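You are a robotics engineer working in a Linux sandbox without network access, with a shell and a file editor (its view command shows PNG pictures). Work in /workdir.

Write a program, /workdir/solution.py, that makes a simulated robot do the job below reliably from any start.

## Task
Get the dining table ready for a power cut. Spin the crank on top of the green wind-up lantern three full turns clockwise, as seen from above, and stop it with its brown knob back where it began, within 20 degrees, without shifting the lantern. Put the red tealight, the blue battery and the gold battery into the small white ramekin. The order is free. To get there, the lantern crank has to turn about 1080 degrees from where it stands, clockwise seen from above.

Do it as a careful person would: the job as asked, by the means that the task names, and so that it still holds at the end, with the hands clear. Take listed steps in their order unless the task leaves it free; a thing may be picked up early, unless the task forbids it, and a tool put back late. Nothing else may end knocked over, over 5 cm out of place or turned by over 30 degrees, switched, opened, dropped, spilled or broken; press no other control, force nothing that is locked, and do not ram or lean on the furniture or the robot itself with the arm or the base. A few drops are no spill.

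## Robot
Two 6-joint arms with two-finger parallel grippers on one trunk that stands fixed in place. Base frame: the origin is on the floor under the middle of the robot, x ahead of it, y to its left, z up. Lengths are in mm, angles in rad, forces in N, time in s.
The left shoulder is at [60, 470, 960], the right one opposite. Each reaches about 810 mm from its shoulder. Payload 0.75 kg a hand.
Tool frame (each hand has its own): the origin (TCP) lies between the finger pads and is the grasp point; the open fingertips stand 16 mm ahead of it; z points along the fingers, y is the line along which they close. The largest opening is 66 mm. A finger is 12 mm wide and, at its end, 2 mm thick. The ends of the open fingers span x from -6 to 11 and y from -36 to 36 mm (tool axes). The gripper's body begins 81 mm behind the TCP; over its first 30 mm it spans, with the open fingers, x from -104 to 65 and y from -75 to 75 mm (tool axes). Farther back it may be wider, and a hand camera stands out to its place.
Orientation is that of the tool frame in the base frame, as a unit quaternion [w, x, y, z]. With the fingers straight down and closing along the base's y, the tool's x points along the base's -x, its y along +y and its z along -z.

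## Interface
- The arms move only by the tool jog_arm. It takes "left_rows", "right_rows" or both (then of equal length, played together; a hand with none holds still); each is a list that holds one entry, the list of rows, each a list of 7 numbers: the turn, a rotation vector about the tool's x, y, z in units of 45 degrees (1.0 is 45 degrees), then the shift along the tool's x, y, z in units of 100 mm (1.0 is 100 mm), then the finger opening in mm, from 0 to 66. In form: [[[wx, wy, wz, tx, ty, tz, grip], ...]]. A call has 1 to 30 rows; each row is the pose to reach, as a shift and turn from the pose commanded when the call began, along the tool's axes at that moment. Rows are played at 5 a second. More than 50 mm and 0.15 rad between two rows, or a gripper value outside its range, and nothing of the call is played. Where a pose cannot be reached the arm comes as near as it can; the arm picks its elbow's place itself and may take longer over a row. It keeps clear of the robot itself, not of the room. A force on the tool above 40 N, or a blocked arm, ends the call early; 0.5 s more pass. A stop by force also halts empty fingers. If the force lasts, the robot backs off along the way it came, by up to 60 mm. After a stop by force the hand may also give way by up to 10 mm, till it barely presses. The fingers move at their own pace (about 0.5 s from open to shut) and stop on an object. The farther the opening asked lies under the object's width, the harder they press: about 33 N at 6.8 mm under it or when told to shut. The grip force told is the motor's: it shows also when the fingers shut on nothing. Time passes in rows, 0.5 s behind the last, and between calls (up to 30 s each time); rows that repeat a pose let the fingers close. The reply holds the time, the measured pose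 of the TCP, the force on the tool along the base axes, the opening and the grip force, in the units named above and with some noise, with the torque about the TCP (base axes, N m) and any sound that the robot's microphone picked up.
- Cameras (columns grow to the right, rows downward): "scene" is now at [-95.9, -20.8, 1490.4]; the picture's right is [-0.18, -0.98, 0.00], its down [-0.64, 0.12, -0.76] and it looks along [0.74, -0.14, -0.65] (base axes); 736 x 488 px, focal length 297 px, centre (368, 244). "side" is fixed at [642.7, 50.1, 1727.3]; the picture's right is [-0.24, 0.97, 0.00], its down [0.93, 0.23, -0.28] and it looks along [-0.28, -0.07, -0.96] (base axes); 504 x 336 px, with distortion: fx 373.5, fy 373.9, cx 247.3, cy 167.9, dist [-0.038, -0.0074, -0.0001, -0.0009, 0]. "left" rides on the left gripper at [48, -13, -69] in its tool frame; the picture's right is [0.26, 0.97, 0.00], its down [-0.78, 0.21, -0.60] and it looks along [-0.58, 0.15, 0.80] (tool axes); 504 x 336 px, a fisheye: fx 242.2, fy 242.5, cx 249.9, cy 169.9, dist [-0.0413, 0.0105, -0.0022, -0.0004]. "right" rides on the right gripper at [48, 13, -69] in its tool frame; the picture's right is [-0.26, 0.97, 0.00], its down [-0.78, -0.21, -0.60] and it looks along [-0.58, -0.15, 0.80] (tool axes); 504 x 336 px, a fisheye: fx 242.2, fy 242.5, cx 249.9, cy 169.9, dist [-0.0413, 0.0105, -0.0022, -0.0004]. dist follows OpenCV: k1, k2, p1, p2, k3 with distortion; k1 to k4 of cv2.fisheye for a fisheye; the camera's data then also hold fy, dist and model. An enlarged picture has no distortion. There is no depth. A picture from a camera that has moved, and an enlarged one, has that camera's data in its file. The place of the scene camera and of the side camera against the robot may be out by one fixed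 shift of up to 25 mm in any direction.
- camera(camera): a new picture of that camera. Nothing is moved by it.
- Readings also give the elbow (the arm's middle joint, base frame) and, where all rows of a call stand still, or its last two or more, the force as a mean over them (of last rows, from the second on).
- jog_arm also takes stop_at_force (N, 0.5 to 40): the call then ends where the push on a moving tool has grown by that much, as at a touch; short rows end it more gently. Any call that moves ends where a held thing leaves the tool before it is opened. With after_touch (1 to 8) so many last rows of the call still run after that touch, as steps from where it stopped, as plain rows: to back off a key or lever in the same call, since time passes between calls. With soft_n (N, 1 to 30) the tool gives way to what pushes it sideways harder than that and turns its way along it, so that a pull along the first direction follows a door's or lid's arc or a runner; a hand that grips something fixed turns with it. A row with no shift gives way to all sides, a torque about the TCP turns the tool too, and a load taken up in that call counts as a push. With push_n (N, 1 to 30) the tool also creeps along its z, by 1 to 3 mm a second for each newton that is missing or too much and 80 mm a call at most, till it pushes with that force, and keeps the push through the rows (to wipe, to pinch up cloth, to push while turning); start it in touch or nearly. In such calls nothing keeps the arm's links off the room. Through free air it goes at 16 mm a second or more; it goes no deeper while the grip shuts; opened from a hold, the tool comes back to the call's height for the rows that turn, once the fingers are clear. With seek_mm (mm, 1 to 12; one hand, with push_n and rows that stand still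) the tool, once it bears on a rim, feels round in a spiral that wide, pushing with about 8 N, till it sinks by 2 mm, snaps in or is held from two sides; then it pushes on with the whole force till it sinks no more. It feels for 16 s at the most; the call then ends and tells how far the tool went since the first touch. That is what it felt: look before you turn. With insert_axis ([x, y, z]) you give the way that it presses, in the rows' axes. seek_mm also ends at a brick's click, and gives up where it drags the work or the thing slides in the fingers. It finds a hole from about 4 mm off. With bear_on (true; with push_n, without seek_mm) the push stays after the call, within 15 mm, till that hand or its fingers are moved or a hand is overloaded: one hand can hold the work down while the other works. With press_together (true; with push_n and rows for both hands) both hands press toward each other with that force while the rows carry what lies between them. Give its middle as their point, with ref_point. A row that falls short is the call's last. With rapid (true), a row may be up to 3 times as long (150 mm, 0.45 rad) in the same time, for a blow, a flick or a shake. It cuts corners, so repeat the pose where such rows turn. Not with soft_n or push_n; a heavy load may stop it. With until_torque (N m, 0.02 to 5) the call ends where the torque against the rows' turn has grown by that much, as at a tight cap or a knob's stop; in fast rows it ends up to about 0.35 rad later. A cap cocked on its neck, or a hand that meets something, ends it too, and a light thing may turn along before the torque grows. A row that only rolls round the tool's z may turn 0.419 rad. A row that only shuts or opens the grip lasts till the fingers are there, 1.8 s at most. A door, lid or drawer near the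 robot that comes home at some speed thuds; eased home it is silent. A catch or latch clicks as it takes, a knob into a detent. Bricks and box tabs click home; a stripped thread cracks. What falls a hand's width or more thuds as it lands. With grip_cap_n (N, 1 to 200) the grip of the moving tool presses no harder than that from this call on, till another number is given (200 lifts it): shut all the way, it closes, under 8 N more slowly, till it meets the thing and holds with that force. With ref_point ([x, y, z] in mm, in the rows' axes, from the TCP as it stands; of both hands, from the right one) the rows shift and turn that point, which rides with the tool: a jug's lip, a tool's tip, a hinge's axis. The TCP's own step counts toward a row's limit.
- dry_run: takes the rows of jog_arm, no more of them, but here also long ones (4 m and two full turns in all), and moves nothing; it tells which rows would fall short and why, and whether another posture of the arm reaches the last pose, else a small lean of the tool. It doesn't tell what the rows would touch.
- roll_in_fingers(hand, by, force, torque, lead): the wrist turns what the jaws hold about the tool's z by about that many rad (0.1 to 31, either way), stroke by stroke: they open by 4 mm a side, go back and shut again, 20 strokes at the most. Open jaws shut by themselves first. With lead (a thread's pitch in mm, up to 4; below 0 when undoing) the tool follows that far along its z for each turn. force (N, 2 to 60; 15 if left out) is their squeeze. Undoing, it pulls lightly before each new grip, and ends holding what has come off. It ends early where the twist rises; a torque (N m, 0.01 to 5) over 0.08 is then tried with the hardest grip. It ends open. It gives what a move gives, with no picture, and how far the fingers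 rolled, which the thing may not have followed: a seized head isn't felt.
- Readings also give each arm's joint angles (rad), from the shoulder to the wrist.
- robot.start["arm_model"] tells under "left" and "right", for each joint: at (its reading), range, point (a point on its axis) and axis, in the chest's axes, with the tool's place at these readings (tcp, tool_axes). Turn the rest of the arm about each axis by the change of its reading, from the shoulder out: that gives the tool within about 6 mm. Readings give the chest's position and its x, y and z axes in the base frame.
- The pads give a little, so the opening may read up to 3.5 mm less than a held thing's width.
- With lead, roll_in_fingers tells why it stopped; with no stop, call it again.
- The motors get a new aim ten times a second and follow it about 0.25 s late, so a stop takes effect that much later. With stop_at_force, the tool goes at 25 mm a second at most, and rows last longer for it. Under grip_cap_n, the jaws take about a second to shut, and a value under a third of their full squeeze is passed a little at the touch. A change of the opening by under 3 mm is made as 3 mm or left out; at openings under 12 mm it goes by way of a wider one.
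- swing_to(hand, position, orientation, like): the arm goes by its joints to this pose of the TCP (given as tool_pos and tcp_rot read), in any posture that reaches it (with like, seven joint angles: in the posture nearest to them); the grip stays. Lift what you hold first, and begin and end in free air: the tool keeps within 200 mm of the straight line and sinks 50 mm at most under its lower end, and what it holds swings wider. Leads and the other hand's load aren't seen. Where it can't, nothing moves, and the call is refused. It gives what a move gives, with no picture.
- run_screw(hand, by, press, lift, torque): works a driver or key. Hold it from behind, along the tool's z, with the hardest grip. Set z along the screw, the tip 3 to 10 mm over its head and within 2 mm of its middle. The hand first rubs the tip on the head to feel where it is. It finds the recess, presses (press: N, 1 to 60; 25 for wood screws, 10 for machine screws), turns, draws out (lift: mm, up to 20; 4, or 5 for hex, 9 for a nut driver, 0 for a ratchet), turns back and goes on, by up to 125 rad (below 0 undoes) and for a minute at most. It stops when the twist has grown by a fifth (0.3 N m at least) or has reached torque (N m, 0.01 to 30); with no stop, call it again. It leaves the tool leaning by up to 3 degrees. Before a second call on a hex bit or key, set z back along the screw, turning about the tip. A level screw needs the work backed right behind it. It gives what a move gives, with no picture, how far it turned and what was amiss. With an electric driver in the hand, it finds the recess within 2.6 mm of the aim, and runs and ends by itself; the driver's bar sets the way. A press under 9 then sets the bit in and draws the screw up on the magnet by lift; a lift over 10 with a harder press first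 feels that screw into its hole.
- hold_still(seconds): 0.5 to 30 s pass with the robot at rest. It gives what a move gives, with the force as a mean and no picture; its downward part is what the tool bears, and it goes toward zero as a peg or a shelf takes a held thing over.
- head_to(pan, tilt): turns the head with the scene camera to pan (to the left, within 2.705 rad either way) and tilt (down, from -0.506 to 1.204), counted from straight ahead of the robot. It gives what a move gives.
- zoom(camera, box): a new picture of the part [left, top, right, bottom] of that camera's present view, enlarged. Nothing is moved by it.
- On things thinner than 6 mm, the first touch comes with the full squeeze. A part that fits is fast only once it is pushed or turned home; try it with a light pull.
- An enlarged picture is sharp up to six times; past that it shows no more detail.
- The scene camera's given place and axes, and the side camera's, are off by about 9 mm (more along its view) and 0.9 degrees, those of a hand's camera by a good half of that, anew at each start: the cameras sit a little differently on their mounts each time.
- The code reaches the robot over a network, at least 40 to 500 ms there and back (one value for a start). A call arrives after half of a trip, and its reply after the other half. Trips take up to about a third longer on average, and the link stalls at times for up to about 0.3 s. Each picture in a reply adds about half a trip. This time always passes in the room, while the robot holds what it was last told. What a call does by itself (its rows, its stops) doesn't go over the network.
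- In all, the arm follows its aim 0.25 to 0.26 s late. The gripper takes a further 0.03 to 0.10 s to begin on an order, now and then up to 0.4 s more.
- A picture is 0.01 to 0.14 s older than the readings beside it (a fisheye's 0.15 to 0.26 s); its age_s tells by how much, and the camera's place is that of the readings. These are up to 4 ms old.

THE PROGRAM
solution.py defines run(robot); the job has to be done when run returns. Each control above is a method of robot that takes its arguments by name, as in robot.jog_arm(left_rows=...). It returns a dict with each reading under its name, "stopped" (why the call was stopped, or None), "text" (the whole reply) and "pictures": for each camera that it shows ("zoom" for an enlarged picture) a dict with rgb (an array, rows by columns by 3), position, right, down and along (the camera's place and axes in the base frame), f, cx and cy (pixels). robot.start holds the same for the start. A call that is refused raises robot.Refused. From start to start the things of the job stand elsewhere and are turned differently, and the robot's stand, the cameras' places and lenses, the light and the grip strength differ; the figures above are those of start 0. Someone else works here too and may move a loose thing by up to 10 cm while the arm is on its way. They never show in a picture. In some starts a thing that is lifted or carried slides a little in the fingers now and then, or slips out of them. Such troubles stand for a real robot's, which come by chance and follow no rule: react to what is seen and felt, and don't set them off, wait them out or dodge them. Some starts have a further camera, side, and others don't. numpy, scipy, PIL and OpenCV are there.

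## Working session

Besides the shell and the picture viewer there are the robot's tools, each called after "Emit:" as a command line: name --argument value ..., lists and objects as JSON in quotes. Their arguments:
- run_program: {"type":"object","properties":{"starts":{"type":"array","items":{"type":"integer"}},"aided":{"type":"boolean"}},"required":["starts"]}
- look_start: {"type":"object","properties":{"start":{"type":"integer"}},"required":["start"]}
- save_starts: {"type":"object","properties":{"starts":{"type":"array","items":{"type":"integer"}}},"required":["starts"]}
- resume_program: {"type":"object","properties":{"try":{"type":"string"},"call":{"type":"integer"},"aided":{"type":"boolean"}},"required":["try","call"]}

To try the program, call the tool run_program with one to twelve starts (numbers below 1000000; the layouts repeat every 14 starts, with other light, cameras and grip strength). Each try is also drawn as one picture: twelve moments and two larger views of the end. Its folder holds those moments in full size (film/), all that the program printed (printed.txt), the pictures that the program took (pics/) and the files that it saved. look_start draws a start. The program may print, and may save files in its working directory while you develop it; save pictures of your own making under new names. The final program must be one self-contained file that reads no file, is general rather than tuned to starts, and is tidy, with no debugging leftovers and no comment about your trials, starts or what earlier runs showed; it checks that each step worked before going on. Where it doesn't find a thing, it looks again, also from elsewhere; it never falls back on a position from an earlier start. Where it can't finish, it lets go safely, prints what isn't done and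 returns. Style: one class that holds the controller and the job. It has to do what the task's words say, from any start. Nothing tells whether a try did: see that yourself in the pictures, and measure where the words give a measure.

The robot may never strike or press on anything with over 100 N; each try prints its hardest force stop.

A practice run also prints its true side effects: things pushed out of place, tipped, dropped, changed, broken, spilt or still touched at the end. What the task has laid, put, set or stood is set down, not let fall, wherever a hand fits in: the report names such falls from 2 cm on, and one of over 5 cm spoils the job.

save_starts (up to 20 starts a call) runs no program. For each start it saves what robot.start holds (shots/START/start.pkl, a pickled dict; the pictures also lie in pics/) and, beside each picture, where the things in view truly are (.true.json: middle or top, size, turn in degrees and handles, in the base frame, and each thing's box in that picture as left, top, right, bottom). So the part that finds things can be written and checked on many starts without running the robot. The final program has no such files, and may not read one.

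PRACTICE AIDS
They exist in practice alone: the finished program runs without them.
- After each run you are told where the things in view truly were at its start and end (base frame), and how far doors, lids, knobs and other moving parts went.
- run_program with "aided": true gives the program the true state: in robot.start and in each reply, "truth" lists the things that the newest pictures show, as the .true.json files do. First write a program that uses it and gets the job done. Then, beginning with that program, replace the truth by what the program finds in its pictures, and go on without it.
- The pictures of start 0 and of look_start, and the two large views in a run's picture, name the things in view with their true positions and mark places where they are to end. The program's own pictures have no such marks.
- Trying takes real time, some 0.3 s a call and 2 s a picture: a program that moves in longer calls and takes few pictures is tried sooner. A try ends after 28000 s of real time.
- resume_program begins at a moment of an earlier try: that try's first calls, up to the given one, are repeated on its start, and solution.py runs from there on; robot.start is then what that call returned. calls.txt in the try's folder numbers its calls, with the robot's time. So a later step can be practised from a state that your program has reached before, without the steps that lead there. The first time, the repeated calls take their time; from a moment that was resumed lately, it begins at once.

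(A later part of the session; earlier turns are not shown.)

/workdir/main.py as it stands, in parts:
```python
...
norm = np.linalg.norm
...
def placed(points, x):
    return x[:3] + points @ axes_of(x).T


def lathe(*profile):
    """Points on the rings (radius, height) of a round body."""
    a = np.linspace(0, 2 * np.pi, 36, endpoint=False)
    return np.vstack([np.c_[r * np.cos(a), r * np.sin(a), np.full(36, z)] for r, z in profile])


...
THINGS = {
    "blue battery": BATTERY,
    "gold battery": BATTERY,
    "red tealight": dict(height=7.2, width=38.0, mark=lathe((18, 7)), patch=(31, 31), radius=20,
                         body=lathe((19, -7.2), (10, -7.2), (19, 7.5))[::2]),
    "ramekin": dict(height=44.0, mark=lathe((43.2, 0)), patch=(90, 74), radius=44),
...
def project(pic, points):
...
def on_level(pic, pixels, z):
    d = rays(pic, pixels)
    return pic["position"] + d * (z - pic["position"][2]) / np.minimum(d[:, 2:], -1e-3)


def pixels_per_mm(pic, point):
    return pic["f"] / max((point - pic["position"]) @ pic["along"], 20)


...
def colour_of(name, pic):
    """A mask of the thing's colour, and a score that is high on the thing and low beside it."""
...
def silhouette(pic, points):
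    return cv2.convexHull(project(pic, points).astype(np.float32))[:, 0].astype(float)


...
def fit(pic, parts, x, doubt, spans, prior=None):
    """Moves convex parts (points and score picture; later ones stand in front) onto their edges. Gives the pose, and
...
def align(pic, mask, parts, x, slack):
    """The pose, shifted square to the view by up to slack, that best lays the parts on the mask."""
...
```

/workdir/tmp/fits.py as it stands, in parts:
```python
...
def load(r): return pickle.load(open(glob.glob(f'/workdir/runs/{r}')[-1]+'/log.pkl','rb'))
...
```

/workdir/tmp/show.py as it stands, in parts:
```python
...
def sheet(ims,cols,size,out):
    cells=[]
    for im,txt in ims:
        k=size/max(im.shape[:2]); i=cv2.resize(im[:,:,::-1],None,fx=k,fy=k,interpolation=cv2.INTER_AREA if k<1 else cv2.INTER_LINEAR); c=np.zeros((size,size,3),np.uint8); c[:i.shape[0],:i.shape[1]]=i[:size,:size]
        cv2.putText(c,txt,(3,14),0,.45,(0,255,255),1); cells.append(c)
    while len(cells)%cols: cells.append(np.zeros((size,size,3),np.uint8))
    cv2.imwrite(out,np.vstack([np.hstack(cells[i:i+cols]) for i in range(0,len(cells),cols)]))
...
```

```bash
cd /workdir; sed -n 800,1200p main.py; cat dev.py
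```

```text
    def check_load(self, hand):
        """Makes sure that the thing is still held, and sees how it sits in the fingers."""
        held = self.held
        pic = self.look_at_fingers(hand)
        if not self.holds(hand, held["name"]):
            raise RuntimeError(f"the {held['name']} has slipped")
        mark = THINGS[held["name"]]["mark"] @ held["axes"].T
        x = fit_mark(pic, held["name"], mark, np.r_[held["middle"], 0, 0, 0], (6, 0.5, 2, 1, 5, 1))
        if x is not None:
            held.update(middle=x[:3], axes=axes_of(x) @ held["axes"])

    def ramekin_relief(self):
        """The heights, from the rim, that hand and load must stay above: a 1 mm grid about the ramekin's middle."""
        grid = np.stack(np.mgrid[-100:101, -100:101], -1)
        relief = np.interp(norm(grid, axis=-1) + 3, (RAMEKIN_FLOOR - 1, RAMEKIN_MOUTH), (-RAMEKIN_DEPTH, 2))
        for name, x in self.contents.items():
            along, across = np.moveaxis(np.abs((grid - x[:2]) @ rot_z(np.radians(x[5]))[:2, :2]), -1, 0)
            if name in BATTERIES:
                covered, top = (along < 26) & (across < 7.3), np.sqrt(np.maximum(7.3 ** 2 - across ** 2, 0))
            else:
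                covered, top = np.hypot(along, across) < 20, 7.5
            relief = np.where(covered, np.maximum(relief, x[2] + top), relief)
        return relief

    def plan_release(self, hand):
        """The pose of the tool that brings the load lowest into the ramekin, level and clear of the wall."""
        name, middle, axes = (self.held[k] for k in ("name", "middle", "axes"))
        rim, relief, now = self.where["ramekin"][:3], self.ramekin_relief(), self.posture(hand)
        points = np.vstack([self.load(), finger_points(THINGS[name]["width"] + 6)]) - middle
        spots = np.array([s for s in itertools.product(range(-15, 16, 3), repeat=2) if norm(s) < 16])
        best = np.inf, None, None
        for R, pitch, roll in tool_frames(range(0, 360, 10), range(-35, 41, 5), range(-28, 29, 7)):
            slope = np.degrees(abs(np.arcsin(R[2] @ axes[:, 0])) if name in BATTERIES
                               else np.arccos(min(R[2] @ axes[:, 2], 1)))
            q = self.joints(hand, rim - 25 * UP - R @ middle, R, 582) if slope < 30 else None
            if q is None:
                continue
            around = points @ R.T
            cells = np.clip(np.round(spots[:, None] + around[:, :2]).astype(int) + 100, 0, 200)
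            heights = (relief[cells[..., 0], cells[..., 1]] - around[:, 2]).max(1) + 2
            if name in BATTERIES and not self.contents:
                # The first battery goes to one side, to leave room for the second.
                off_place = np.abs(spots @ unit(np.cross(UP, R @ axes[:, 0]))[:2]) - 9
            else:
                off_place = 0.5 * norm(spots, axis=1)
            costs = heights + 0.1 * off_place ** 2 + 0.02 * slope ** 2 + 4 * (pitch ** 2 + roll ** 2)
            costs += 1.5 * norm((q - now)[3:])
            k = costs.argmin()
            if costs[k] < best[0]:
                cost = costs[k] + 0.03 * max(25 - self.clearance(hand, q, apart_from="ramekin"), 0) ** 2
                if cost < best[0]:
                    best = cost, rim + np.r_[spots[k], heights[k]] - R @ middle, R
        if best[1] is None:
            raise RuntimeError(f"the {hand} hand doesn't reach into the ramekin")
        return best[1:]

    def above_rim(self, p, R):
        """The place on the way to a release from which the load clears the rim."""
        way = unit(UP - R[:, 2])
        lowest = p[2] + (np.vstack([self.load(), finger_points(self.grip[self.held["hand"]])]) @ R[2]).min()
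        return p + way * (self.where["ramekin"][2] + 18 - lowest) / way[2]

    def place(self, hand, name):
        p, R = self.plan_release(hand)
        for _ in range(4):
            above, turned = self.above_rim(p, R), R
            self.travel(hand, self.joints(hand, above, R))
            self.see_ramekin(hand)
            self.check_load(hand)
            p, R = self.plan_release(hand)
            if norm(self.above_rim(p, R) - self.pose(hand)[0]) < 25 and norm(rotvec(R.T @ turned)) < 0.4:
                break
        else:
            raise RuntimeError("the ramekin doesn't stay in its place")
        above = self.above_rim(p, R)
        self.move(hand, above, R, within=2)
        self.move(hand, p, R, step=6, within=3)
        length = R @ self.held["axes"][:, 0]
        laid = np.r_[p + R @ self.held["middle"], 0, 0, np.degrees(np.arctan2(length[1], length[0]))]
        self.let_go()
        self.move(hand, above, R, step=8)
        return laid

    def let_go(self):
        held, self.held = self.held, None
        self.set_grip(held["hand"], THINGS[held["name"]]["width"] + 6)

    def inspect(self, hand, name, expected):
        """Looks into the ramekin, makes sure that the thing is there, and notes how the contents lie."""
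        self.set_grip(hand, CRANK_OPENING)
        expected = expected - np.r_[self.where["ramekin"][:3], 0, 0, 0]
        self.hover(hand, self.where["ramekin"][:3], 75)
        rim = np.r_[self.see_ramekin(hand)[:3], 0, 0, 0]
        floor = THINGS[name]["height"] - RAMEKIN_DEPTH
        expected[2] = floor if name in BATTERIES else expected[2]
        for other, x in {**self.contents, name: expected}.items():
            seen, pic = self.see(hand, other, rim + x, 25)
            if seen is not None and self.in_ramekin(seen):
                ways = (seen, reversed_battery(seen)) if other in BATTERIES else (seen,)
                x = min(ways, key=lambda way: norm((way - rim)[:2])) - rim
                self.contents[other] = np.r_[x[:2], max(x[2], floor), x[3:]]
            elif other == name:
                shown = colour_of(name, pic)[0] & fill(pic, [placed(lathe((RAMEKIN_MOUTH, 0)), rim)])
                if shown.sum() < 100 * pixels_per_mm(pic, (rim + x)[:3]) ** 2:
                    raise RuntimeError(f"the {name} doesn't show in the ramekin")
                self.contents[name] = x

    def put_away(self, name):
        x = self.locate(name)
        if self.in_ramekin(x):
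            hand = self.nearer_hand(x)
            del self.where[name]
        else:
            hand = min(HANDS, key=lambda h: self.plan_grasp(h, name, x)[0])
            self.pick(hand, name, x)
            x = self.place(hand, name)
        self.inspect(hand, name, x)
        self.park(hand)

    # ------------------------------------------------------------ winding the lantern

    def knob_posture(self, hand, x, stance, rise=0.0):
        """A stance is the knob's angle, the hand's yaw, and the knob's place ahead of and left of the fingertips."""
        angle, yaw, ahead, left = stance
        heading = np.radians(self.bearing(hand, x) + yaw)
        knob = placed(np.array([CRANK, 0, 46 + rise]), np.r_[x[:3], 0, 0, angle])
        return self.level_posture(hand, knob - rot_z(heading) @ (ahead, left, 0), heading)

    def stance(self, hand, x, angle, side, press):
        """The stance nearest to that of STROKES which the arm reaches, with the finger that far into the knob."""
        def made(yaw, ahead):
            beside = np.sqrt(KNOB_RADIUS ** 2 - ahead ** 2) if ahead > 0 else KNOB_RADIUS + 0.085 * ahead
            left = beside - CRANK_OPENING / 2 - press * np.cos(np.radians(yaw)) ** 2
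            return np.array([angle, side * yaw, ahead, side * left])

        def reached(yaw, ahead):
            q = self.knob_posture(hand, x, made(yaw, ahead))
            return q is not None and q[2] > 0.6

        course = wrapped(side * (angle - 90 - self.bearing(hand, x)) - 90) + 90
        courses, yaws, aheads = STROKES[side]
        wanted, ahead = np.interp(course, courses, yaws), np.interp(course, courses, aheads)
        while ahead < -4 and not reached(0, ahead):
            ahead += 1
        if reached(wanted, ahead):
            return made(wanted, ahead)
        yaw = 0.0
        for step in wanted / 2 ** np.arange(1, 8):
            if reached(yaw + step, ahead):
                yaw += step
        return made(yaw, ahead)

    def stroke(self, hand, x, side, rest, end):
        """Pushes the knob round to the angle end with the inside of one finger. Gives the new stance of rest."""
        def between(a, b, rise):
            n = int(np.abs((b - a) / (6, 4, 6, 9)).max()) + 1
            return [self.knob_posture(hand, x, s, rise) for s in np.linspace(a, b, n + 1)[1:]]

        angles = np.linspace(x[5] + 2, end, int(abs(x[5] + 2 - end) / 6) + 2)
        pushes = [self.stance(hand, x, angle, side, 4) for angle in angles]
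        behind, off = self.stance(hand, x, x[5] + 8, side, -8), self.stance(hand, x, end, side, -14)
        after = np.array([end, -12, -6, 0])
        # The finger sinks a little as it pushes, so that its friction presses the lantern down.
        path = [self.knob_posture(hand, x, s, rise) for s, rise in zip(pushes, np.linspace(5, -2, len(pushes)))]
        self.follow(hand, between(rest, behind, 5) + path + between(pushes[-1], off, -2) + between(off, after, -2))
        return after

    def measure_lantern(self, hand):
        """Views the lantern from three sides, which also calibrates the arm for the postures of the winding."""
        x = self.where["lantern"]
        for k, (yaw, back, up) in enumerate(((15, 110, 85), (35, 50, 90), (-35, 50, 90))):
            heading = np.radians(self.bearing(hand, x) + yaw)
            self.travel(hand, self.level_posture(hand, x[:3] + rot_z(heading) @ (-back, 0, up), heading))
            seen = self.see_lantern(hand, x, 25 if k else 45, 40 if k else 180)
            if seen is None:
                raise RuntimeError(f"the {hand} hand doesn't see the lantern")
            x = self.where["lantern"] = self.calibrate_arm(hand, seen, same_place=k > 0)
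        if self.knob is None:
            self.knob, self.knob_goal = x[5], x[5] - WINDING
        self.knob += wrapped(x[5] - self.knob)
        return np.r_[x[:5], self.knob]

    def wind(self):
        self.find_lantern()
        hand = self.nearer_hand(self.where["lantern"])
        self.set_grip(hand, CRANK_OPENING)
        x = self.measure_lantern(hand)
        rest = np.array([x[5], 15, -10, 0])
        self.travel(hand, self.knob_posture(hand, x, rest, 45))
        self.follow(hand, [self.knob_posture(hand, x, rest, rise) for rise in (36, 27, 18, 9, 2)])
        last = {side: self.knob_goal + 5 for side in STROKES}      # aimed short at first, then by what is missing
        for _ in range(16):
            if x[5] < self.knob_goal + 6:
                break
            phase = (self.bearing(hand, x) + 180 - x[5]) % 360      # 0 with the knob nearest to the shoulder
            side = -1 if 80 <= phase < 260 else 1
            end = max(x[5] - ((98 if side > 0 else 278) - phase) % 360, last[side])
            self.knob = (x[5] + end) / 2
            rest = self.stroke(hand, x, side, rest, end)
            seen = self.see_lantern(hand, np.r_[x[:5], end], 0, 45, (6, 6, 1.5, 0.3, 0.3, 15))
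            if seen is None or abs(seen[5] - end) > 30:
                raise RuntimeError("the knob didn't follow the finger")
            x = np.r_[(x[:2] + seen[:2]) / 2, x[2:5], seen[5]]
            self.knob = x[5]
            if end == last[side]:
                last[side] -= x[5] - self.knob_goal
        self.follow(hand, [self.knob_posture(hand, x, rest, rise) for rise in (9, 18, 27, 36, 45)])
        self.withdraw(hand)
        self.wound = abs(self.knob - self.knob_goal) < 17
        if self.knob > self.knob_goal and not self.wound:
            raise RuntimeError("the crank is short of its three turns")

    # ------------------------------------------------------------ the job

    def prepare(self):
        """Finds the lantern and the ramekin, and brings both arms and the head's camera to agree on the ramekin."""
        for hand in HANDS:
            self.take_control(hand)
            self.park(hand)
        self.find_lantern()
        before = self.locate("ramekin")
        by_hand = []
        for hand in HANDS:
            self.calibrate_camera(hand)
            by_hand.append(self.see_ramekin(hand, 45)[:3])
            self.park(hand)
        after = self.locate("ramekin")
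        if norm(after[:3] - before[:3]) > 10:
            raise RuntimeError("the ramekin has been moved")
        shift = np.mean(by_hand, 0) - after[:3]
        self.camera_shift["scene"] += shift
        self.table += shift[2]
        for x in self.where.values():
            x[:3] += shift

    def recover(self):
        """Sets down what is held where it came from, and parks the arms."""
        for hand in HANDS:
            self.take_control(hand)
        held = self.held
        if held and self.now[held["hand"] + "_width"] < 6:
            self.held = None
        elif held:
            hand, (p, R) = held["hand"], held["source"]
            self.travel(hand, self.joints(hand, p + 64 * unit(UP - R[:, 2]), R))
            self.move(hand, p + 2 * UP, R)
            self.let_go()
            self.move(hand, p - 50 * R[:, 2], R)
        for hand in HANDS:
            self.withdraw(hand)

    def attempt(self, step, *arguments):
        """Tries a step a few times, clearing up after each failure. Tells whether it worked."""
        for self.tries in range(5):
            try:
                step(*arguments)
                return True
            except (RuntimeError, self.robot.Refused) as trouble:
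                print("Trouble:", trouble)
            for _ in range(3):
                try:
                    self.recover()
                    break
                except (RuntimeError, self.robot.Refused) as trouble:
                    print("Trouble while clearing up:", trouble)
            else:
                break
        return False

    def fill_order(self):
        """The batteries go below the tealight, and first the one whose arm has to stretch farther to the ramekin."""
        def stretch(name):
            hand = self.nearer_hand(self.where.get(name, self.where["ramekin"]))
            return norm(self.where["ramekin"][:3] - self.shoulder[hand])

        return sorted(BATTERIES, key=stretch, reverse=True) + ["red tealight"]

    def check_table(self):
        """Puts away once more whatever is found lying outside the ramekin."""
        self.survey(("ramekin",) + LOOSE)
        for name in LOOSE:
            if name in self.where and "ramekin" in self.where and not self.in_ramekin(self.where[name]):
                self.contents.pop(name, None)
                self.put_away(name)

    def run(self):
        if self.attempt(self.prepare):
            for name in self.fill_order():
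                self.attempt(self.put_away, name)
            self.attempt(self.wind)
            self.attempt(self.check_table)
        undone = [f"the {name} isn't in the ramekin" for name in LOOSE if name not in self.contents]
        undone += [] if self.wound else ["the crank doesn't stand at three full turns"]
        print("Not done: " + "; ".join(undone) if undone else "Done.")


def run(robot):
    PowerCut(robot).run()


# ======== development hooks
import pickle, time
np.set_printoptions(precision=1, suppress=True, linewidth=200)
LOG = []; _fit = fit; _fit_mark = fit_mark
def I(v): return str(np.round(np.asarray(v, float)).astype(int).tolist()).replace(' ', '')
def fit(pic, parts, x, *a, **k):
    y, m = _fit(pic, parts, x, *a, **k)
    if LOG[-1]['by'].startswith('look_at_fingers<calib'): LOG[-1]['pic']=dict(LOG[-1]['pic'],rgb=pic['rgb'])
    LOG[-1]['fits'].append(dict(x0=np.array(x, float), x=y.copy(), m=m, parts=[p for p, _ in parts], cam={k: pic[k] for k in ('position', 'right', 'down', 'along')}, hidden=np.packbits(pic['hidden'])))
    return y, m
def fit_mark(pic, name, *a):
    y = _fit_mark(pic, name, *a); LOG[-1]['fits'][-1].update(name=name, ok=y is not None); return y
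class Dev(PowerCut):
    def zoom(self, camera, centre, radius):
        import inspect as _i
        pic = super().zoom(camera, centre, radius)
        LOG.append(dict(pic=dict(pic, hidden=None), cam=camera, fits=[], by='<'.join(f.function for f in _i.stack()[1:7] if f.function != 'look'), t=self.now['time_s'], truth=self.now.get('truth'),
                        q=self.posture(camera) if camera in HANDS else None, pose=self.pose(camera) if camera in HANDS else None, width=self.now.get(camera + '_width')))
        return pic
    def prepare(self):
        super().prepare(); print('shift', I(self.camera_shift['scene']), 'table', I([self.table, *self.table_for.values()]), 'mnt', I(self.camera_shift['left']), I(self.camera_shift['right']))
    def close_in(self, hand, name, x):
        n = len(LOG); y, R = super().close_in(hand, name, x)
        print(name[:4], hand[0], 'd', I((y - x)[:3]), 'looks', len(LOG) - n, 'tilt', I(np.degrees(np.arcsin(R[2, :2]))), end=' '); return y, R
    def let_go(self):
        h = self.held['hand']; p, R = self.pose(h); m = p + R @ self.held['middle'] - self.where['ramekin'][:3]
        print('w%.0f' % self.now[h + '_width'], 'mid', I(self.held['middle']), 'rel', I(m + (0, 0, 32.8)), 'tilt', I(np.degrees(np.arcsin(R[2, :2]))), end=' '); super().let_go()
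    def inspect(self, hand, name, x):
        super().inspect(hand, name, x); print('in', *[I(v[[0, 1, 2, 5]] + (0, 0, 32.8, 0)) for v in self.contents.values()])
    def stroke(self, hand, x, side, rest, end):
        print(f'({self.knob_goal + 1080 - x[5]:.0f})>{self.knob_goal + 1080 - end:.0f}', end=''); return super().stroke(hand, x, side, rest, end)
    def wind(self):
        super().wind(); print(f'({self.knob_goal + 1080 - self.knob:.0f})')
def run(robot):
    try: Dev(robot).run()
    finally: pickle.dump(LOG, open('log.pkl', 'wb'))
```

```bash
cd /workdir/tmp; cat t5.py; cat fits.py; cat multi.py; cat ls.py; cat data.py; ls ../runs | tail -30; nproc
```

```text
from fits import *
import os
from multiprocessing import Pool
def cases():
    out=[]
    for r in sorted(glob.glob('/workdir/runs/02[5-8]_start*')):
        log=pickle.load(open(r+'/log.pkl','rb'))
        good=[(l['cam'],f['x']) for l in log for f in l['fits'] if f.get('name')=='ramekin' and f['ok'] and f['m'][0,0]>.7]
        n=0
        for i,l in enumerate(log):
            if l['cam']!='scene' and 'see_ramekin' in l['by']+'<' and l['fits'] and not ('see_ramekin' in log[i-1]['by'] and log[i-1]['cam']==l['cam'] and 'again' not in l['by']):
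                g=[x for c,x in good if c==l['cam']] or [x for c,x in good]; f=l['fits'][0]
                pic=dict(l['pic'],**f['cam']); pic['hidden']=np.unpackbits(f['hidden'])[:pic['rgb'][...,0].size].reshape(pic['rgb'].shape[:2])>0
                out.append((r.split('/')[-1][1:].replace('_start',':')+f':{i}',pic,np.median(g,0)*(1,1,1,0,0,0)))
    return out
if __name__=='__main__':
    C=cases(); pickle.dump(C,open('ramcases.pkl','wb')); print(len(C),os.cpu_count())
    log=load('028_start12'); l2=load('026_start10'); sheet([draw(log[i],i) for i in (8,9,10,11,14,15,16) if i<len(log)]+[draw(log[-1],-1),draw(l2[26],26),draw(l2[119],119)],5,360,'a.png')
import sys,glob; sys.path.insert(0,'/workdir/tmp'); sys.path.insert(0,'/workdir')
from data import *
import main as M
def draw(l,i):
    im=l['pic']['rgb'].copy(); txt=f"{i} {l['cam'][0]} {l['t']:.0f}s"
    fits=l['fits'][-1:] if 'lantern' in l['by'].split('<')[0] else l['fits']
    for f in fits:
        pic=dict(l['pic'],**f['cam']); col=(0,255,0) if f.get('ok',True) else (255,0,255)
        for p in f['parts']: cv2.polylines(im,[(np.clip(M.silhouette(pic,M.placed(p,f['x'])),-3000,3000)*16).astype(np.int32)],True,col,2 if im.shape[0]>600 else 1,cv2.LINE_AA,4)
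        txt+=' '+f.get('name','')[:4]+str(np.round(f['m'].ravel()*10).astype(int).tolist()).replace(', ',' ')
    return im,txt
def load(r): return pickle.load(open(glob.glob(f'/workdir/runs/{r}')[-1]+'/log.pkl','rb'))
if __name__=='__main__':
    log=load(sys.argv[1]); sel=eval(sys.argv[2]) if len(sys.argv)>2 else range(len(log))
    cols=int(sys.argv[3]) if len(sys.argv)>3 else 8
    print(len(log)); sheet([draw(log[i],i) for i in sel if i<len(log)],cols,min(1840//cols,500),'/workdir/tmp/a.png')
from fits import *
ims=[]
for a in sys.argv[2:]:
    r,sel=a.split(':'); log=load(r)
    for i in eval('['+sel+']'):
        im,t=draw(log[i],i); ims.append((im,r.split('start')[1]+':'+t))
c=int(sys.argv[1]); sheet(ims,c,min(1840//c,460),'/workdir/tmp/a.png')
from fits import *
log=load(sys.argv[1]); o=[]
for i,l in enumerate(log):
    b=l['by'].split('<'); 
    if l['cam']!='scene' or len(sys.argv)>2: o.append(f"{i}{l['cam'][0]}:"+','.join(f.get('name','L')[:3]+('' if f.get('ok',True) else '!') for f in l['fits'][-2:]))
print(' '.join(o))
import pickle,glob,sys,numpy as np,cv2
sys.path.insert(0,'/workdir/tmp'); sys.path.insert(0,'/workdir')
from show import sheet
from scipy.spatial.transform import Rotation as Rot
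np.set_printoptions(precision=1,suppress=True,linewidth=170)
def logs(pattern='runs/01[23]_start*'):
    runs=sorted(glob.glob('/workdir/'+pattern),key=lambda s:int(s.split('start')[1]))
    return {int(r.split('start')[1]):pickle.load(open(r+'/log.pkl','rb')) for r in runs}
def tool(l):
    h=l['hand']; w,x,y,z=l['now'][h+'_tcp_rot']; return np.array(l['now'][h+'_tool_pos']),Rot.from_quat([x,y,z,w]).as_matrix()
_M={}
def mount(s,h):
    if (s,h) not in _M:
        st=pickle.load(open(f'/workdir/shots/{s}/start.pkl','rb')); w,x,y,z=st[h+'_tcp_rot']; R=Rot.from_quat([x,y,z,w]).as_matrix()
        _M[s,h]=R.T@(st['pictures'][h]['position']-np.array(st[h+'_tool_pos']))
    return _M[s,h]
def gn(F,x,scale,n=6,h=.03):
    for _ in range(n):
        r=F(x); J=np.array([(F(x+e)-r)/h for e in np.eye(len(x))*h]).T; w=1/np.sqrt(1+(r/scale)**2)
        x=x-np.linalg.lstsq(J*w[:,None],r*w,rcond=None)[0]
    return x,F(x)
018_start0
018_start4
019_start0
019_start4
020_start0
020_start1
020_start4
021_start1
022_start0
022_start1
022_start4
023_start1
024_start1
025_start2
026_start0
026_start1
026_start10
026_start11
026_start12
026_start3
026_start4
026_start5
026_start6
026_start7
026_start8
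026_start9
027_start12
027_start9
028_start12
028_start26
2
```

```bash
cd /workdir/tmp; cat > t6.py <<'E'
from fits import *
C=pickle.load(open('ramcases.pkl','rb'))
ims=[]
for n,pic,x in C[::3]:
    im=pic['rgb'].copy()
    m=M.colour_of('ramekin',pic)[0]
    cs,_=cv2.findContours(m.astype(np.uint8),cv2.RETR_LIST,cv2.CHAIN_APPROX_NONE); cv2.drawContours(im,cs,-1,(255,0,255),1)
    cv2.polylines(im,[M.silhouette(pic,M.placed(M.THINGS['ramekin']['mark'],x)).astype(np.int32)],True,(0,255,0),1)
    ims.append((im,n))
sheet(ims,8,230,'a.png')
E
python3 t6.py
```

```text
(no output)
```

View /workdir/tmp/a.png

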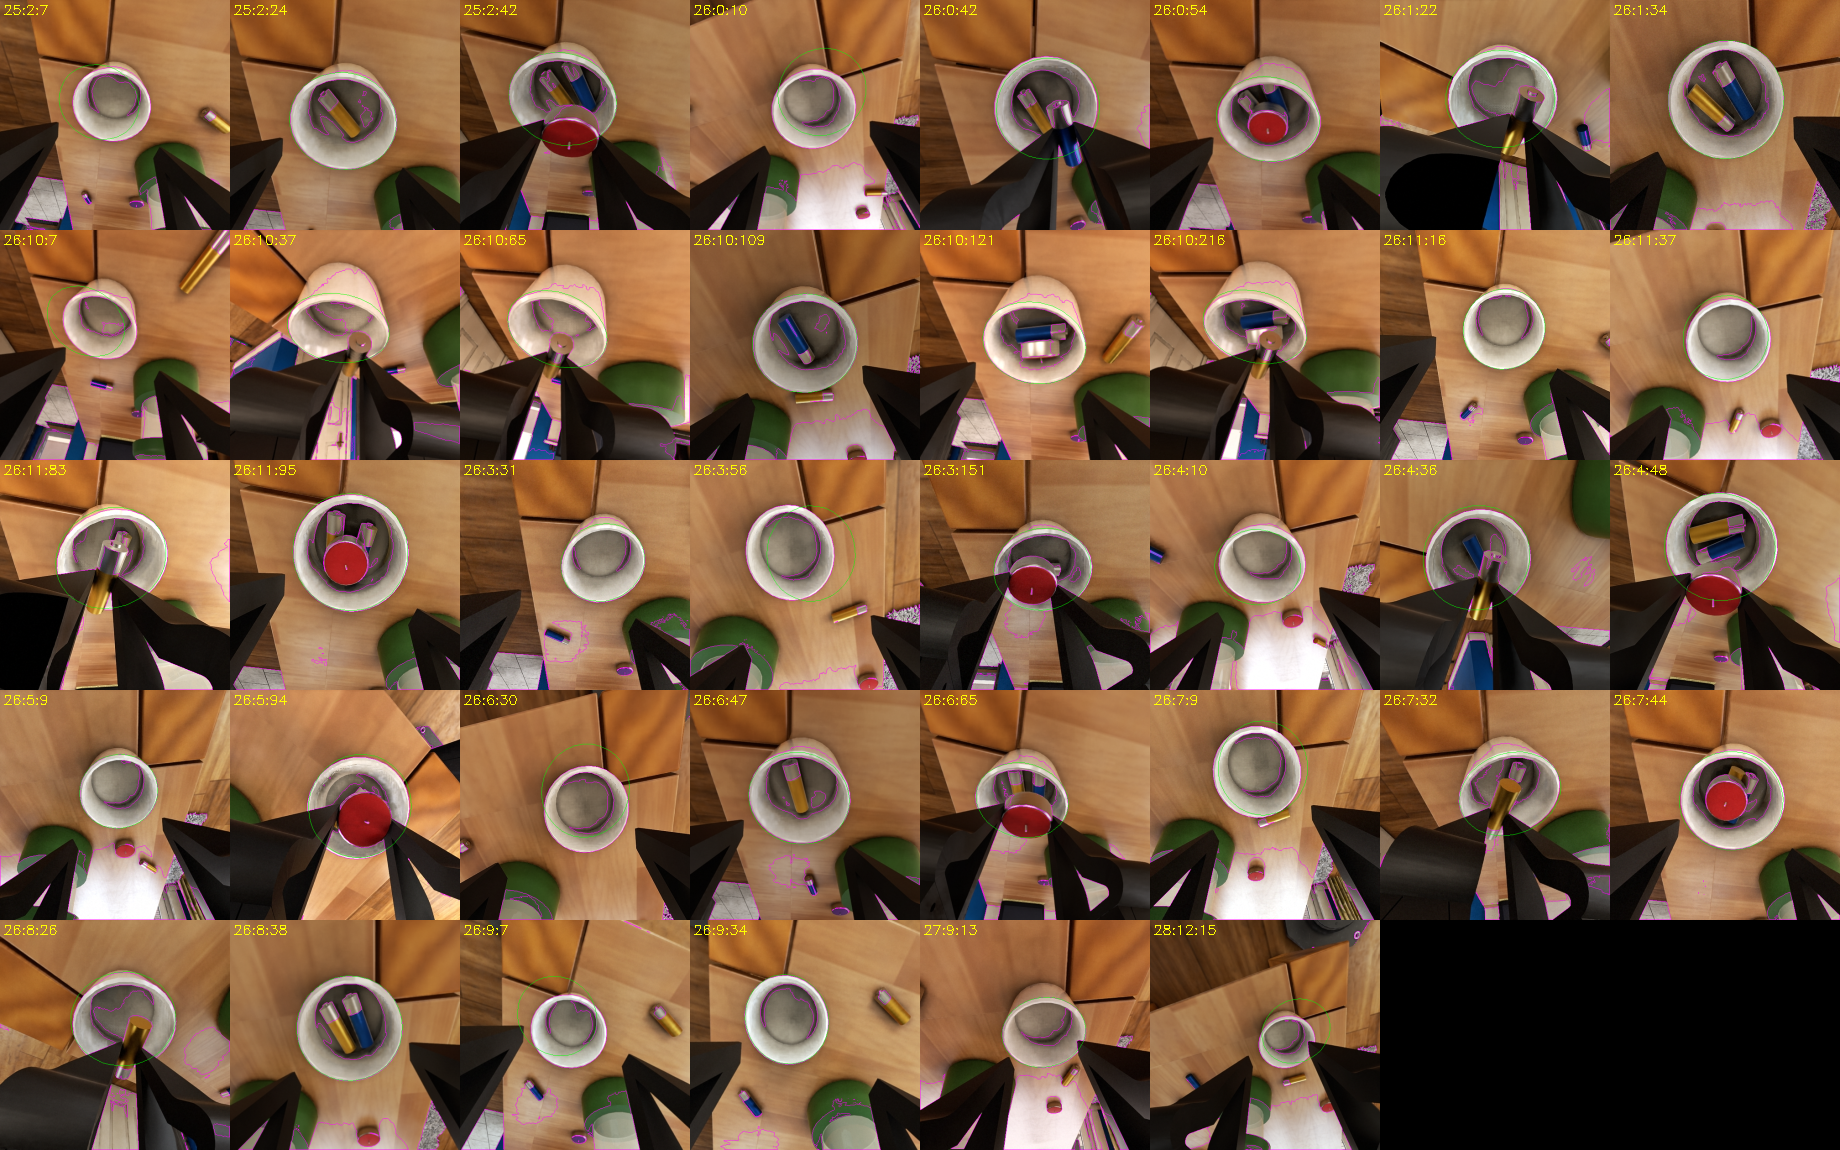

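```bash
cd /workdir/tmp; cat > t7.py <<'E'
from fits import *
import time
from multiprocessing import Pool
cv2.setNumThreads(1)
C=pickle.load(open('ramcases.pkl','rb'))
mark=M.THINGS['ramekin']['mark']
def best(pic,x,slack,levels):
    mask,score=M.colour_of('ramekin',pic); out=[]
    for dz in levels:
        y=x.copy(); y[:3]=M.on_level(pic,M.project(pic,x[:3]),x[2]+dz)[0]
        gs=[M.align(pic,mask,[mark],y,slack)]+([y] if dz==0 else [])
        for g in gs:
            g[:3]=M.on_level(pic,M.project(pic,g[:3]),x[2]+dz)[0]
            spans=[max(3,round(mm*M.pixels_per_mm(pic,g[:3]))) for mm in (8,5,2.5,1.2,0)]
            z,((e,s),)=M.fit(pic,[(mark,score)],g,(15,15,15,3,3,15),spans)
            out.append((e,s,z,dz))
    return out
def job(k):
    n,pic,x=C[k]; rng=np.random.default_rng(k); res=[]
    for t in range(2):
        y=x+np.r_[rng.uniform(-20,20,2),rng.uniform(-25,25),0,0,0]
        res.append(best(pic,y,45,(0,-20,20,-40,40)))
    return res
if __name__=='__main__':
    t=time.time()
    with Pool(2) as p: R=p.map(job,range(len(C)))
    pickle.dump(R,open('t7.pkl','wb')); print(time.time()-t)
    for (n,pic,x),res in zip(C,R):
        b=[max(r,key=lambda o:o[0]) for r in res]
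        d=np.linalg.norm(b[0][2][:3]-b[1][2][:3])
        if d>2 or min(b[0][0],b[1][0])<.75: print(n,'%.1f'%d,[('%.2f %.2f'%o[:2],o[2][:5]-x[:5]) for o in b])
    print(np.percentile([max(o[0] for o in r) for res in R for r in res],[0,5,25,50]))
E
OMP_NUM_THREADS=1 python3 t7.py
```

```text
13.845240592956543
26:0:8 0.0 [('0.72 1.00', array([ 0.3, -6.2,  2.8, -1.6,  0.3])), ('0.72 1.00', array([ 0.3, -6.2,  2.8, -1.5,  0.3]))]
26:0:32 9.7 [('0.41 0.70', array([ 5.6,  0.8, -7.8,  1.5, -1.6])), ('0.76 0.70', array([-0.3, -0.6, -0.2,  0.1,  1. ]))]
26:0:34 0.0 [('0.70 1.00', array([-0.3,  0.6,  0.1, -0.1,  0. ])), ('0.70 1.00', array([-0.2,  0.6,  0.1, -0.1,  0. ]))]
26:0:52 86.1 [('0.17 0.72', array([ 52.6,  11.4, -34.3,   1.5,   0.8])), ('0.34 0.73', array([-17.9,   2.3,  14.3,   2. ,   0.8]))]
26:1:42 9.6 [('0.85 0.70', array([-0.7,  0.9,  0. ,  0.1, -0.1])), ('0.56 0.69', array([-0.5,  4.7,  8.9,  3.4, -5.4]))]
26:10:26 0.3 [('0.61 0.77', array([-0.2, -2.1,  1.1, -0.8,  0. ])), ('0.53 0.77', array([-0.1, -1.9,  0.9, -1.6,  0.1]))]
26:10:37 0.7 [('0.65 0.78', array([ 0.3, -1. ,  0.2, -0.7,  0.1])), ('0.47 0.78', array([ 0.3, -0.5, -0.1, -2.3,  0.1]))]
26:10:46 20.2 [('0.44 0.78', array([ 0.9, 12.6, 15.4,  4.4, -2.7])), ('0.69 0.78', array([-0.6, -1.7,  1.2, -1. , -0.2]))]
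26:10:55 64.5 [('0.54 0.94', array([  0.7, -15.5, -62.4,   1.7,  -1.7])), ('0.61 0.75', array([-0.5, -1.6,  0.5, -0.6,  0. ]))]
26:10:65 0.0 [('0.64 0.79', array([ 0.5, -0.2,  0.7, -0.2, -0.2])), ('0.66 0.79', array([ 0.5, -0.2,  0.7, -0.1, -0.2]))]
26:10:107 124.9 [('1.00 0.75', array([ 0.7, -0.2,  0.5, -0.1, -0.1])), ('0.25 0.35', array([92.6, 84.3, -1.7, -1.8,  0.4]))]
26:10:117 110.8 [('1.00 0.00', array([-45.5,  72.7,  24.5,   0. ,   0.1])), ('0.27 0.68', array([ 15. , -15. ,  -6.1,  -0. ,   2.6]))]
26:10:119 15.0 [('0.37 0.70', array([12. , -8.4, -2.7,  1.5,  8.5])), ('0.73 0.77', array([-0.5, -0.8,  0.9, -0.4,  0.3]))]
26:10:192 70.7 [('0.71 0.78', array([-0.7, -0.5, -0.2, -0.1, -0.2])), ('0.35 0.66', array([  7.7, -59.4, -38.3,  -0.3,  -4.6]))]
26:10:204 59.9 [('0.42 0.61', array([  1.5, -62.9, -29. ,   0.8,  -5. ])), ('0.43 0.91', array([  5.2,  -4.4, -41.2,   0.9,  -6.5]))]
26:10:216 60.9 [('0.57 0.89', array([  6.5, -11.1, -54.5,  -2.6,  -1.9])), ('0.60 0.75', array([-0.8,  0.2,  4.9, -3.7,  1.8]))]
26:10:246 184.7 [('0.38 0.62', array([ -1. , -38.6, -21.6,  -0.7,  -5. ])), ('0.68 0.58', array([ 109.3, -180.7,   20.3,   -2.5,    0.3]))]
26:11:83 317.3 [('1.00 0.65', array([ 0.9,  0.1,  1. ,  0.2, -0. ])), ('1.00 0.01', array([302.8,  79.6,  58.2,  -0. ,   0. ]))]
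26:3:151 46.7 [('0.42 0.28', array([ 26.3, -32.4,   3.1,   0.4,   0.4])), ('0.33 0.64', array([-10. , -16.2,  27.6,  -0.4,  -0.5]))]
26:4:36 28.5 [('0.34 0.68', array([  8.7, -19.4, -20.7,   0.8,   3.1])), ('1.00 0.69', array([ 0. , -2.1,  0.2, -0.6, -0.2]))]
26:6:43 9.6 [('1.00 0.66', array([ 2.3, -0.3,  1.1, -0.3, -0.7])), ('0.45 0.66', array([ 6.9, -3.5, -6.7,  0.9, -3.2]))]
26:6:65 98.7 [('0.57 0.63', array([-0.6, -0.3,  0.8, -1.6, -2.4])), ('0.43 0.28', array([ 46.9, -81.5, -29.2,   0.6,  -0.5]))]
26:7:32 30.1 [('1.00 0.73', array([-1.1,  0. , -0.8, -0.8,  1. ])), ('0.41 0.72', array([ 21.1,   0.3, -21.2,  -6.9,   0.3]))]
[0.2 0.4 1.  1. ]
```

```bash
cd /workdir/tmp; grep -h shift ../runs/02[5-8]_start*/printed.txt | head -20; cat > t8.py <<'E'
from fits import *
for r in sorted(glob.glob('/workdir/runs/02[5-8]_start*')):
    log=pickle.load(open(r+'/log.pkl','rb'))
    o=[]
    for l in log:
        if 'find_lantern' in l['by'] and l['fits']:
            o.append((l['fits'][0]['x0'][:3],l['fits'][-1]['x'][:5],l['fits'][-1]['m'][:,0]))
    print(r[-10:],*o[0],'|',*(o[-1][1:] if len(o)>1 else []))
E
python3 t8.py
```

```text
shift [1,-10,-9] table [759,760,759] mnt [4,3,3] [-4,-2,3]
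shift [8,1,-1] table [757,759,756] mnt [5,-1,-4] [2,-4,3]
shift [-4,-6,-9] table [757,757,758] mnt [-7,-3,4] [-10,-3,6]
shift [-13,-23,-11] table [762,761,763] mnt [3,3,-5] [3,3,-2]
shift [15,-3,-9] table [761,760,761] mnt [-11,0,3] [4,1,-2]
shift [15,11,-5] table [763,764,762] mnt [0,-2,-5] [8,4,-5]
shift [-8,-11,7] table [762,760,763] mnt [-1,5,3] [4,3,4]
shift [2,8,2] table [757,764,750] mnt [-2,-4,-3] [5,1,7]
shift [-20,-6,3] table [759,761,757] mnt [5,2,-9] [-2,1,7]
shift [-14,8,-4] table [763,765,761] mnt [-1,-5,-5] [-1,4,-1]
shift [-2,13,9] table [759,760,758] mnt [2,0,-1] [-2,-3,-4]
    super().prepare(); print('shift', I(self.camera_shift['scene']), 'table', I([self.table, *self.table_for.values()]), 'mnt', I(self.camera_shift['left']), I(self.camera_shift['right']))
shift [8,-19,-12] table [756,753,759] mnt [-9,3,6] [-1,-4,3]
    super().prepare(); print('shift', I(self.camera_shift['scene']), 'table', I([self.table, *self.table_for.values()]), 'mnt', I(self.camera_shift['left']), I(self.camera_shift['right']))
shift [-24,8,-30] table [751,744,759] mnt [5,1,6] [-1,-1,-3]
025_start2 [658.2 -11.5 864.8] [611.  -12.1 914.1   0.1   0.3] [0.9 1.  0.9] | [611.8 -22.4 905.4   0.    0.3] [0.9 1.  0.8]
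026_start0 [627.5 -83.1 878. ] [601.3 -79.8 904.2  -0.5   0.2] [0.9 1.  0.8] | [609.2 -79.  903.3  -0.5   0.2] [0.9 1.  0.8]
026_start1 [666.4  -7.6 854. ] [611.7  -9.9 912.    0.4   0.1] [0.9 1.  0.8] | [607.8 -16.1 903.5   0.4   0.1] [0.9 1.  0.8]
26_start10 [643.3 -72.7 904.2] [626.1 -71.3 919.1   0.5  -0.6] [0.9 1.  0.9] | [613.4 -94.3 907.9   0.5  -0.6] [0.9 1.  0.9]
26_start11 [658.3 -11.4 852.5] [598.3 -13.4 915.6   0.3  -0.3] [0.9 1.  0.8] | [613.2 -16.5 906.4   0.3  -0.3] [0.9 1.  0.8]
26_start12 [595.9 -89.9 932.1] [594.2 -90.  933.1   0.6  -0.3] [0.9 1.  0.7] | [594.3 -90.  933.    0.6  -0.3] [0.9 1.  0.8]
026_start3 [595.7 -52.5 884.4] [567.6 -50.  913.6  -0.1   0.5] [0.9 1.  0.9] | [582.7 -38.9 909.1  -0.1   0.4] [0.9 1.  0.9]
026_start4 [724.9  36.6 838.7] [661.7  31.6 901.2   0.5  -0.1] [0.9 1.  0.8] | [653.4  20.2 907.9   0.5  -0. ] [0.9 1.  0.8]
026_start5 [644.3  14.4 833.9] [584.4  10.4 900.8   0.4   0.4] [0.9 1.  0.9] | [586.2  18.7 903.    0.4   0.4] [0.9 1.  0.9]
026_start6 [616.6 -52.  880. ] [592.4 -50.2 902.7   0.4  -0.5] [1.  1.  0.8] | [572.1 -56.1 905.4   0.4  -0.5] [0.9 1.  0.8]
026_start7 [655.2  25.6 851. ] [596.5  21.1 912.9  -0.   -0.7] [0.9 1.  0.9] | [582.   28.8 909.1   0.   -0.7] [0.9 1.  0.9]
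026_start8 [585.5 -64.3 885.9] [576.3 -62.6 896.2   0.2   0.1] [0.9 1.  0.9] | [574.7 -49.9 904.8   0.2   0.1] [0.9 1.  0.9]
026_start9 [641.2  77.4 875.3] [602.4  72.4 914.1  -0.2   0. ] [0.9 1.  0.8] | [602.3  72.3 914.2  -0.1  -0. ] [0.9 1.  0.8]
27_start12 [614.1 -90.5 915.7] [594.3 -90.  932.9   0.7  -0.3] [0.9 1.  0.9] |
027_start9 [641.5  75.6 875.1] [602.5  72.4 914.1  -0.1  -0. ] [0.9 1.  0.8] |
28_start12 [595.5 -89.8 931.9] [594.3 -90.  933.    0.6  -0.3] [0.9 1.  0.8] |
28_start26 [671.1 -71.7 872.7] [616.9 -67.5 927.9   0.4  -0.6] [1.  1.  0.9] |
```

```bash
cd /workdir/tmp; cat > t7.py <<'E'
from fits import *
import time,itertools
from multiprocessing import Pool
cv2.setNumThreads(1)
C=pickle.load(open('ramcases.pkl','rb'))
mark=M.THINGS['ramekin']['mark']
def find_rim(pic,x,slack):
    score=np.pad(np.where(pic['hidden'],np.nan,M.colour_of('ramekin',pic)[1]),1,constant_values=np.nan)
    steps=np.arange(-slack,slack+1,3)
    centres=x[:3]+np.array(list(itertools.product(steps,repeat=3)))
    def ring(r):
        at=M.project(pic,(centres[:,None]+M.lathe((r,0))).reshape(-1,3))
        u,v=np.clip(at+1.5,0,np.array(score.shape[::-1])-1).astype(int).T
        return score[v,u].reshape(len(centres),-1)
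    rim=ring(41)
    gain=np.nansum(np.clip(rim-ring(46),-0.25,0.25),1)+W*np.nansum(np.clip(rim-ring(35),-0.25,0.1),1)
    return np.r_[centres[gain.argmax()],0,0,0]
W=float(sys.argv[1])
def job(k):
    n,pic,x=C[k]; rng=np.random.default_rng(k); res=[]
    for t in range(2):
        y=x+np.r_[rng.uniform(-20,20,2),rng.uniform(-25,25),0,0,0]
        g=find_rim(pic,y,45)
        spans=[max(3,round(mm*M.pixels_per_mm(pic,g[:3]))) for mm in (3,2,1.2,0)]
        z,((e,s),)=M.fit(pic,[(mark,M.colour_of('ramekin',pic)[1])],g,(15,15,15,3,3,15),spans)
        res.append((e,s,z))
    return res
if __name__=='__main__':
    t=time.time()
    with Pool(2) as p: R=p.map(job,range(len(C)))
    pickle.dump(R,open('t7.pkl','wb')); print(time.time()-t)
    for (n,pic,x),b in zip(C,R):
        d=np.linalg.norm(b[0][2][:3]-b[1][2][:3])
        if d>2 or min(b[0][0],b[1][0])<.7: print(n,'%.1f'%d,*['%.2f %.2f %s'%(*o[:2],o[2][:5]-x[:5]) for o in b])
    print(np.percentile([r[0] for res in R for r in res],[0,5,25,50]))
E
OMP_NUM_THREADS=1 python3 t7.py 0;OMP_NUM_THREADS=1 python3 t7.py 1
```

```text
35.11686706542969
26:0:52 0.0 0.66 0.71 [-0.8 -0.5  0.1 -0.1  0.2] 0.65 0.71 [-0.8 -0.5  0.1 -0.1  0.2]
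26:10:26 0.0 0.59 0.76 [-0.2 -2.1  1.1 -0.8  0. ] 0.60 0.77 [-0.2 -2.1  1.1 -0.8 -0. ]
26:10:37 0.0 0.65 0.78 [ 0.3 -1.   0.2 -0.7  0.1] 0.66 0.77 [ 0.3 -1.   0.2 -0.7  0.1]
26:10:46 0.0 0.71 0.79 [-0.6 -1.7  1.2 -0.9 -0.2] 0.69 0.79 [-0.6 -1.7  1.2 -0.9 -0.2]
26:10:55 65.7 0.61 0.75 [-0.5 -1.6  0.5 -0.6  0. ] 0.55 0.96 [  0.4 -16.2 -63.6   1.4  -0.7]
26:10:65 0.0 0.65 0.79 [ 0.5 -0.2  0.7 -0.2 -0.2] 0.65 0.79 [ 0.5 -0.2  0.7 -0.2 -0.2]
26:10:216 0.0 0.62 0.77 [ 0.9 -0.9  1.1 -0.5 -0.2] 0.62 0.77 [ 0.9 -0.9  1.1 -0.5 -0.2]
[0.5 0.7 1.  1. ]
37.65195059776306
26:0:52 0.0 0.66 0.71 [-0.8 -0.5  0.1 -0.1  0.2] 0.65 0.71 [-0.8 -0.5  0.1 -0.1  0.2]
26:10:26 0.0 0.61 0.77 [-0.2 -2.1  1.1 -0.8  0. ] 0.60 0.77 [-0.2 -2.1  1.1 -0.8 -0. ]
26:10:37 0.0 0.65 0.78 [ 0.3 -1.   0.2 -0.7  0.1] 0.66 0.77 [ 0.3 -1.   0.2 -0.7  0.1]
26:10:46 0.0 0.71 0.79 [-0.6 -1.7  1.2 -0.9 -0.2] 0.69 0.79 [-0.6 -1.7  1.2 -0.9 -0.2]
26:10:55 0.0 0.61 0.75 [-0.5 -1.6  0.5 -0.6  0. ] 0.62 0.75 [-0.5 -1.6  0.5 -0.6  0. ]
26:10:65 0.0 0.65 0.79 [ 0.5 -0.2  0.7 -0.2 -0.2] 0.65 0.79 [ 0.5 -0.2  0.7 -0.2 -0.2]
26:10:192 0.0 0.70 0.78 [-0.7 -0.4 -0.2 -0.1 -0.2] 0.69 0.78 [-0.7 -0.5 -0.2 -0.1 -0.2]
26:10:216 0.0 0.62 0.77 [ 0.9 -0.9  1.1 -0.5 -0.1] 0.62 0.77 [ 0.9 -0.9  1.1 -0.5 -0.2]
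[0.6 0.7 1.  1. ]
```

```bash
cd /workdir/runs; cat 026_start3/printed.txt | cut -c1-300 | head -12; cat 026_start5/printed.txt | cut -c1-300| head; ls 026_start3; head -5 026_start3/calls.txt | cut -c1-300; grep -n -i "stop" 026_start*/calls.txt | cut -c1-300 | head; cat ../exp15.py; cat 028_start12/printed.txt | cut -c1-200 | head -60
```

```text
Trouble: the right fingers don't show clearly
Trouble: the right fingers don't show clearly
Trouble: the right fingers don't show clearly
Trouble: the right fingers don't show clearly
shift [15,11,-5] table [763,764,762] mnt [0,-2,-5] [8,4,-5]
Trouble: the right hand doesn't see the blue battery
blue r d [-2,2,-3] looks 2 tilt [0,0] w12 mid [3,1,7] rel [5,-5,3] tilt [0,-7] in [5,-7,4,49]
gold l d [21,2,6] looks 2 tilt [-5,0] Trouble: the left arm stopped: stopped in row 5 (left hand): the held thing left the tool; the commanded pose is now the measured one
gold l d [24,-1,-14] looks 3 tilt [-15,-4] Trouble: the left arm stopped: stopped in row 1 (left hand): the force on the tool passed its limit at 40 N (the readings are from after the stop); the commanded pose is now the measured one
Trouble: the gold battery isn't seen
Trouble: the gold battery isn't seen
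Trouble: the gold battery isn't seen
shift [2,8,2] table [757,764,750] mnt [-2,-4,-3] [5,1,7]
blue r d [0,8,-10] looks 2 tilt [-5,0] Trouble: the right arm stopped: stopped in row 1 (right hand): the force on the tool passed its limit at 44 N (the readings are from after the stop); the commanded pose is now the measured one
Trouble: the blue battery isn't seen
Trouble: the blue battery isn't seen
Trouble: the blue battery isn't seen
Trouble: the blue battery isn't seen
gold l d [-2,-4,7] looks 2 tilt [0,0] w13 mid [-1,0,11] rel [6,-6,3] tilt [0,7] in [7,-1,0,-140]
red  l d [85,18,7] looks 6 tilt [25,0] w36 mid [1,1,10] rel [-3,-7,20] tilt [15,0] in [7,-1,0,-140] [-2,-7,13,57]
(-0)>184(183)>364(367)>544(544)>724(728)>904(902)>1075(1075)
Not done: the blue battery isn't in the ramekin
calls.txt
film
film.png
log.pkl
pics
printed.txt
solution.py
1 1.2 s hold_still
2 2.3 s swing_to
3 6.0 s jog_arm
4 7.4 s hold_still
5 8.5 s swing_to
class Exp(Dev):
    def run(self):
        self.tries = 0; self.prepare()
        for hand, ang, pitch, roll, deep in (('right', -75, 15, 0, 9), ('left', 75, 25, 12, 9)):
            P = self.beside_lantern(ang, 200); P[2] = self.table_for[hand]
            R = next(tool_frames([self.bearing(hand, P)], [pitch], [roll]))[0]
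            self.set_grip(hand, 30); self.travel(hand, self.joints(hand, P - 60 * R[:, 2], R)); self.move(hand, P - 30 * R[:, 2], R, within=2)
            def low():
                p, Q = self.pose(hand); return (p[2] + (finger_points(self.now[hand + '_width']) @ Q[2]).min()) - P[2]
            o = []
            for d in range(6, -deep - 1, -2):
                p = P - 16 * R[:, 2] + d * UP; 
                try: self.follow(hand, self.straight(hand, p, R, 3))
                except RuntimeError as e: print(e, self.now['text'][-600:]); self.take_control(hand); break
                print(f"{d}:{(self.pose(hand)[0] - p)[2]:.1f},low{low():.1f},F{I(self.now[hand + '_contact_force'])}",end=' ')
            print(hand, *o)
            try:
                for g in (22, 14, 30): self.set_grip(hand, g); print('grip', g, f"{(self.pose(hand)[0] - p)[2]:.1f} w{self.now[hand + '_width']}", I(self.now[hand + '_contact_force']), end='; ')
            except RuntimeError as e: print(e); self.take_control(hand)
            p = self.pose(hand)[0]; o = []
            for d in (0, 1.5, 3, 4.5):
                self.follow(hand, self.straight(hand, p + d * UP, R, 3)); o.append(f"{d}:{(self.pose(hand)[0] - p)[2]:.1f},F{I(self.now[hand + '_contact_force'])}")
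            print('\nup', *o)
            self.withdraw(hand)
def run(robot):
    try: Exp(robot).run()
    finally: pickle.dump(LOG, open('log.pkl', 'wb'))
Traceback (most recent call last):
  File "solution.py", line 1162, in run
    try: Exp(robot).run()
         ~~~~~~~~~~~~~~^^
  File "solution.py", line 1139, in run
    self.tries = 0; self.prepare()
                    ~~~~~~~~~~~~^^
  File "solution.py", line 1121, in prepare
    super().prepare(); print('shift', I(self.camera_shift['scene']), 'table', I([self.table, *self.table_for.values()]), 'mnt', I(self.camera_shift['left']), I(self.camera_shift['right']))
    ~~~~~~~~~~~~~~~^^
  File "solution.py", line 1025, in prepare
    by_hand.append(self.see_ramekin(hand, 45)[:3])
                   ~~~~~~~~~~~~~~~~^^^^^^^^^^
  File "solution.py", line 654, in see_ramekin
    seen, _ = self.see_near(hand, "ramekin", self.where["ramekin"], slack)
              ~~~~~~~~~~~~~^^^^^^^^^^^^^^^^^^^^^^^^^^^^^^^^^^^^^^^^^^^^^^^
  File "solution.py", line 647, in see_near
    raise RuntimeError(f"the {hand} hand doesn't see the {name}")
RuntimeError: the right hand doesn't see the ramekin
```

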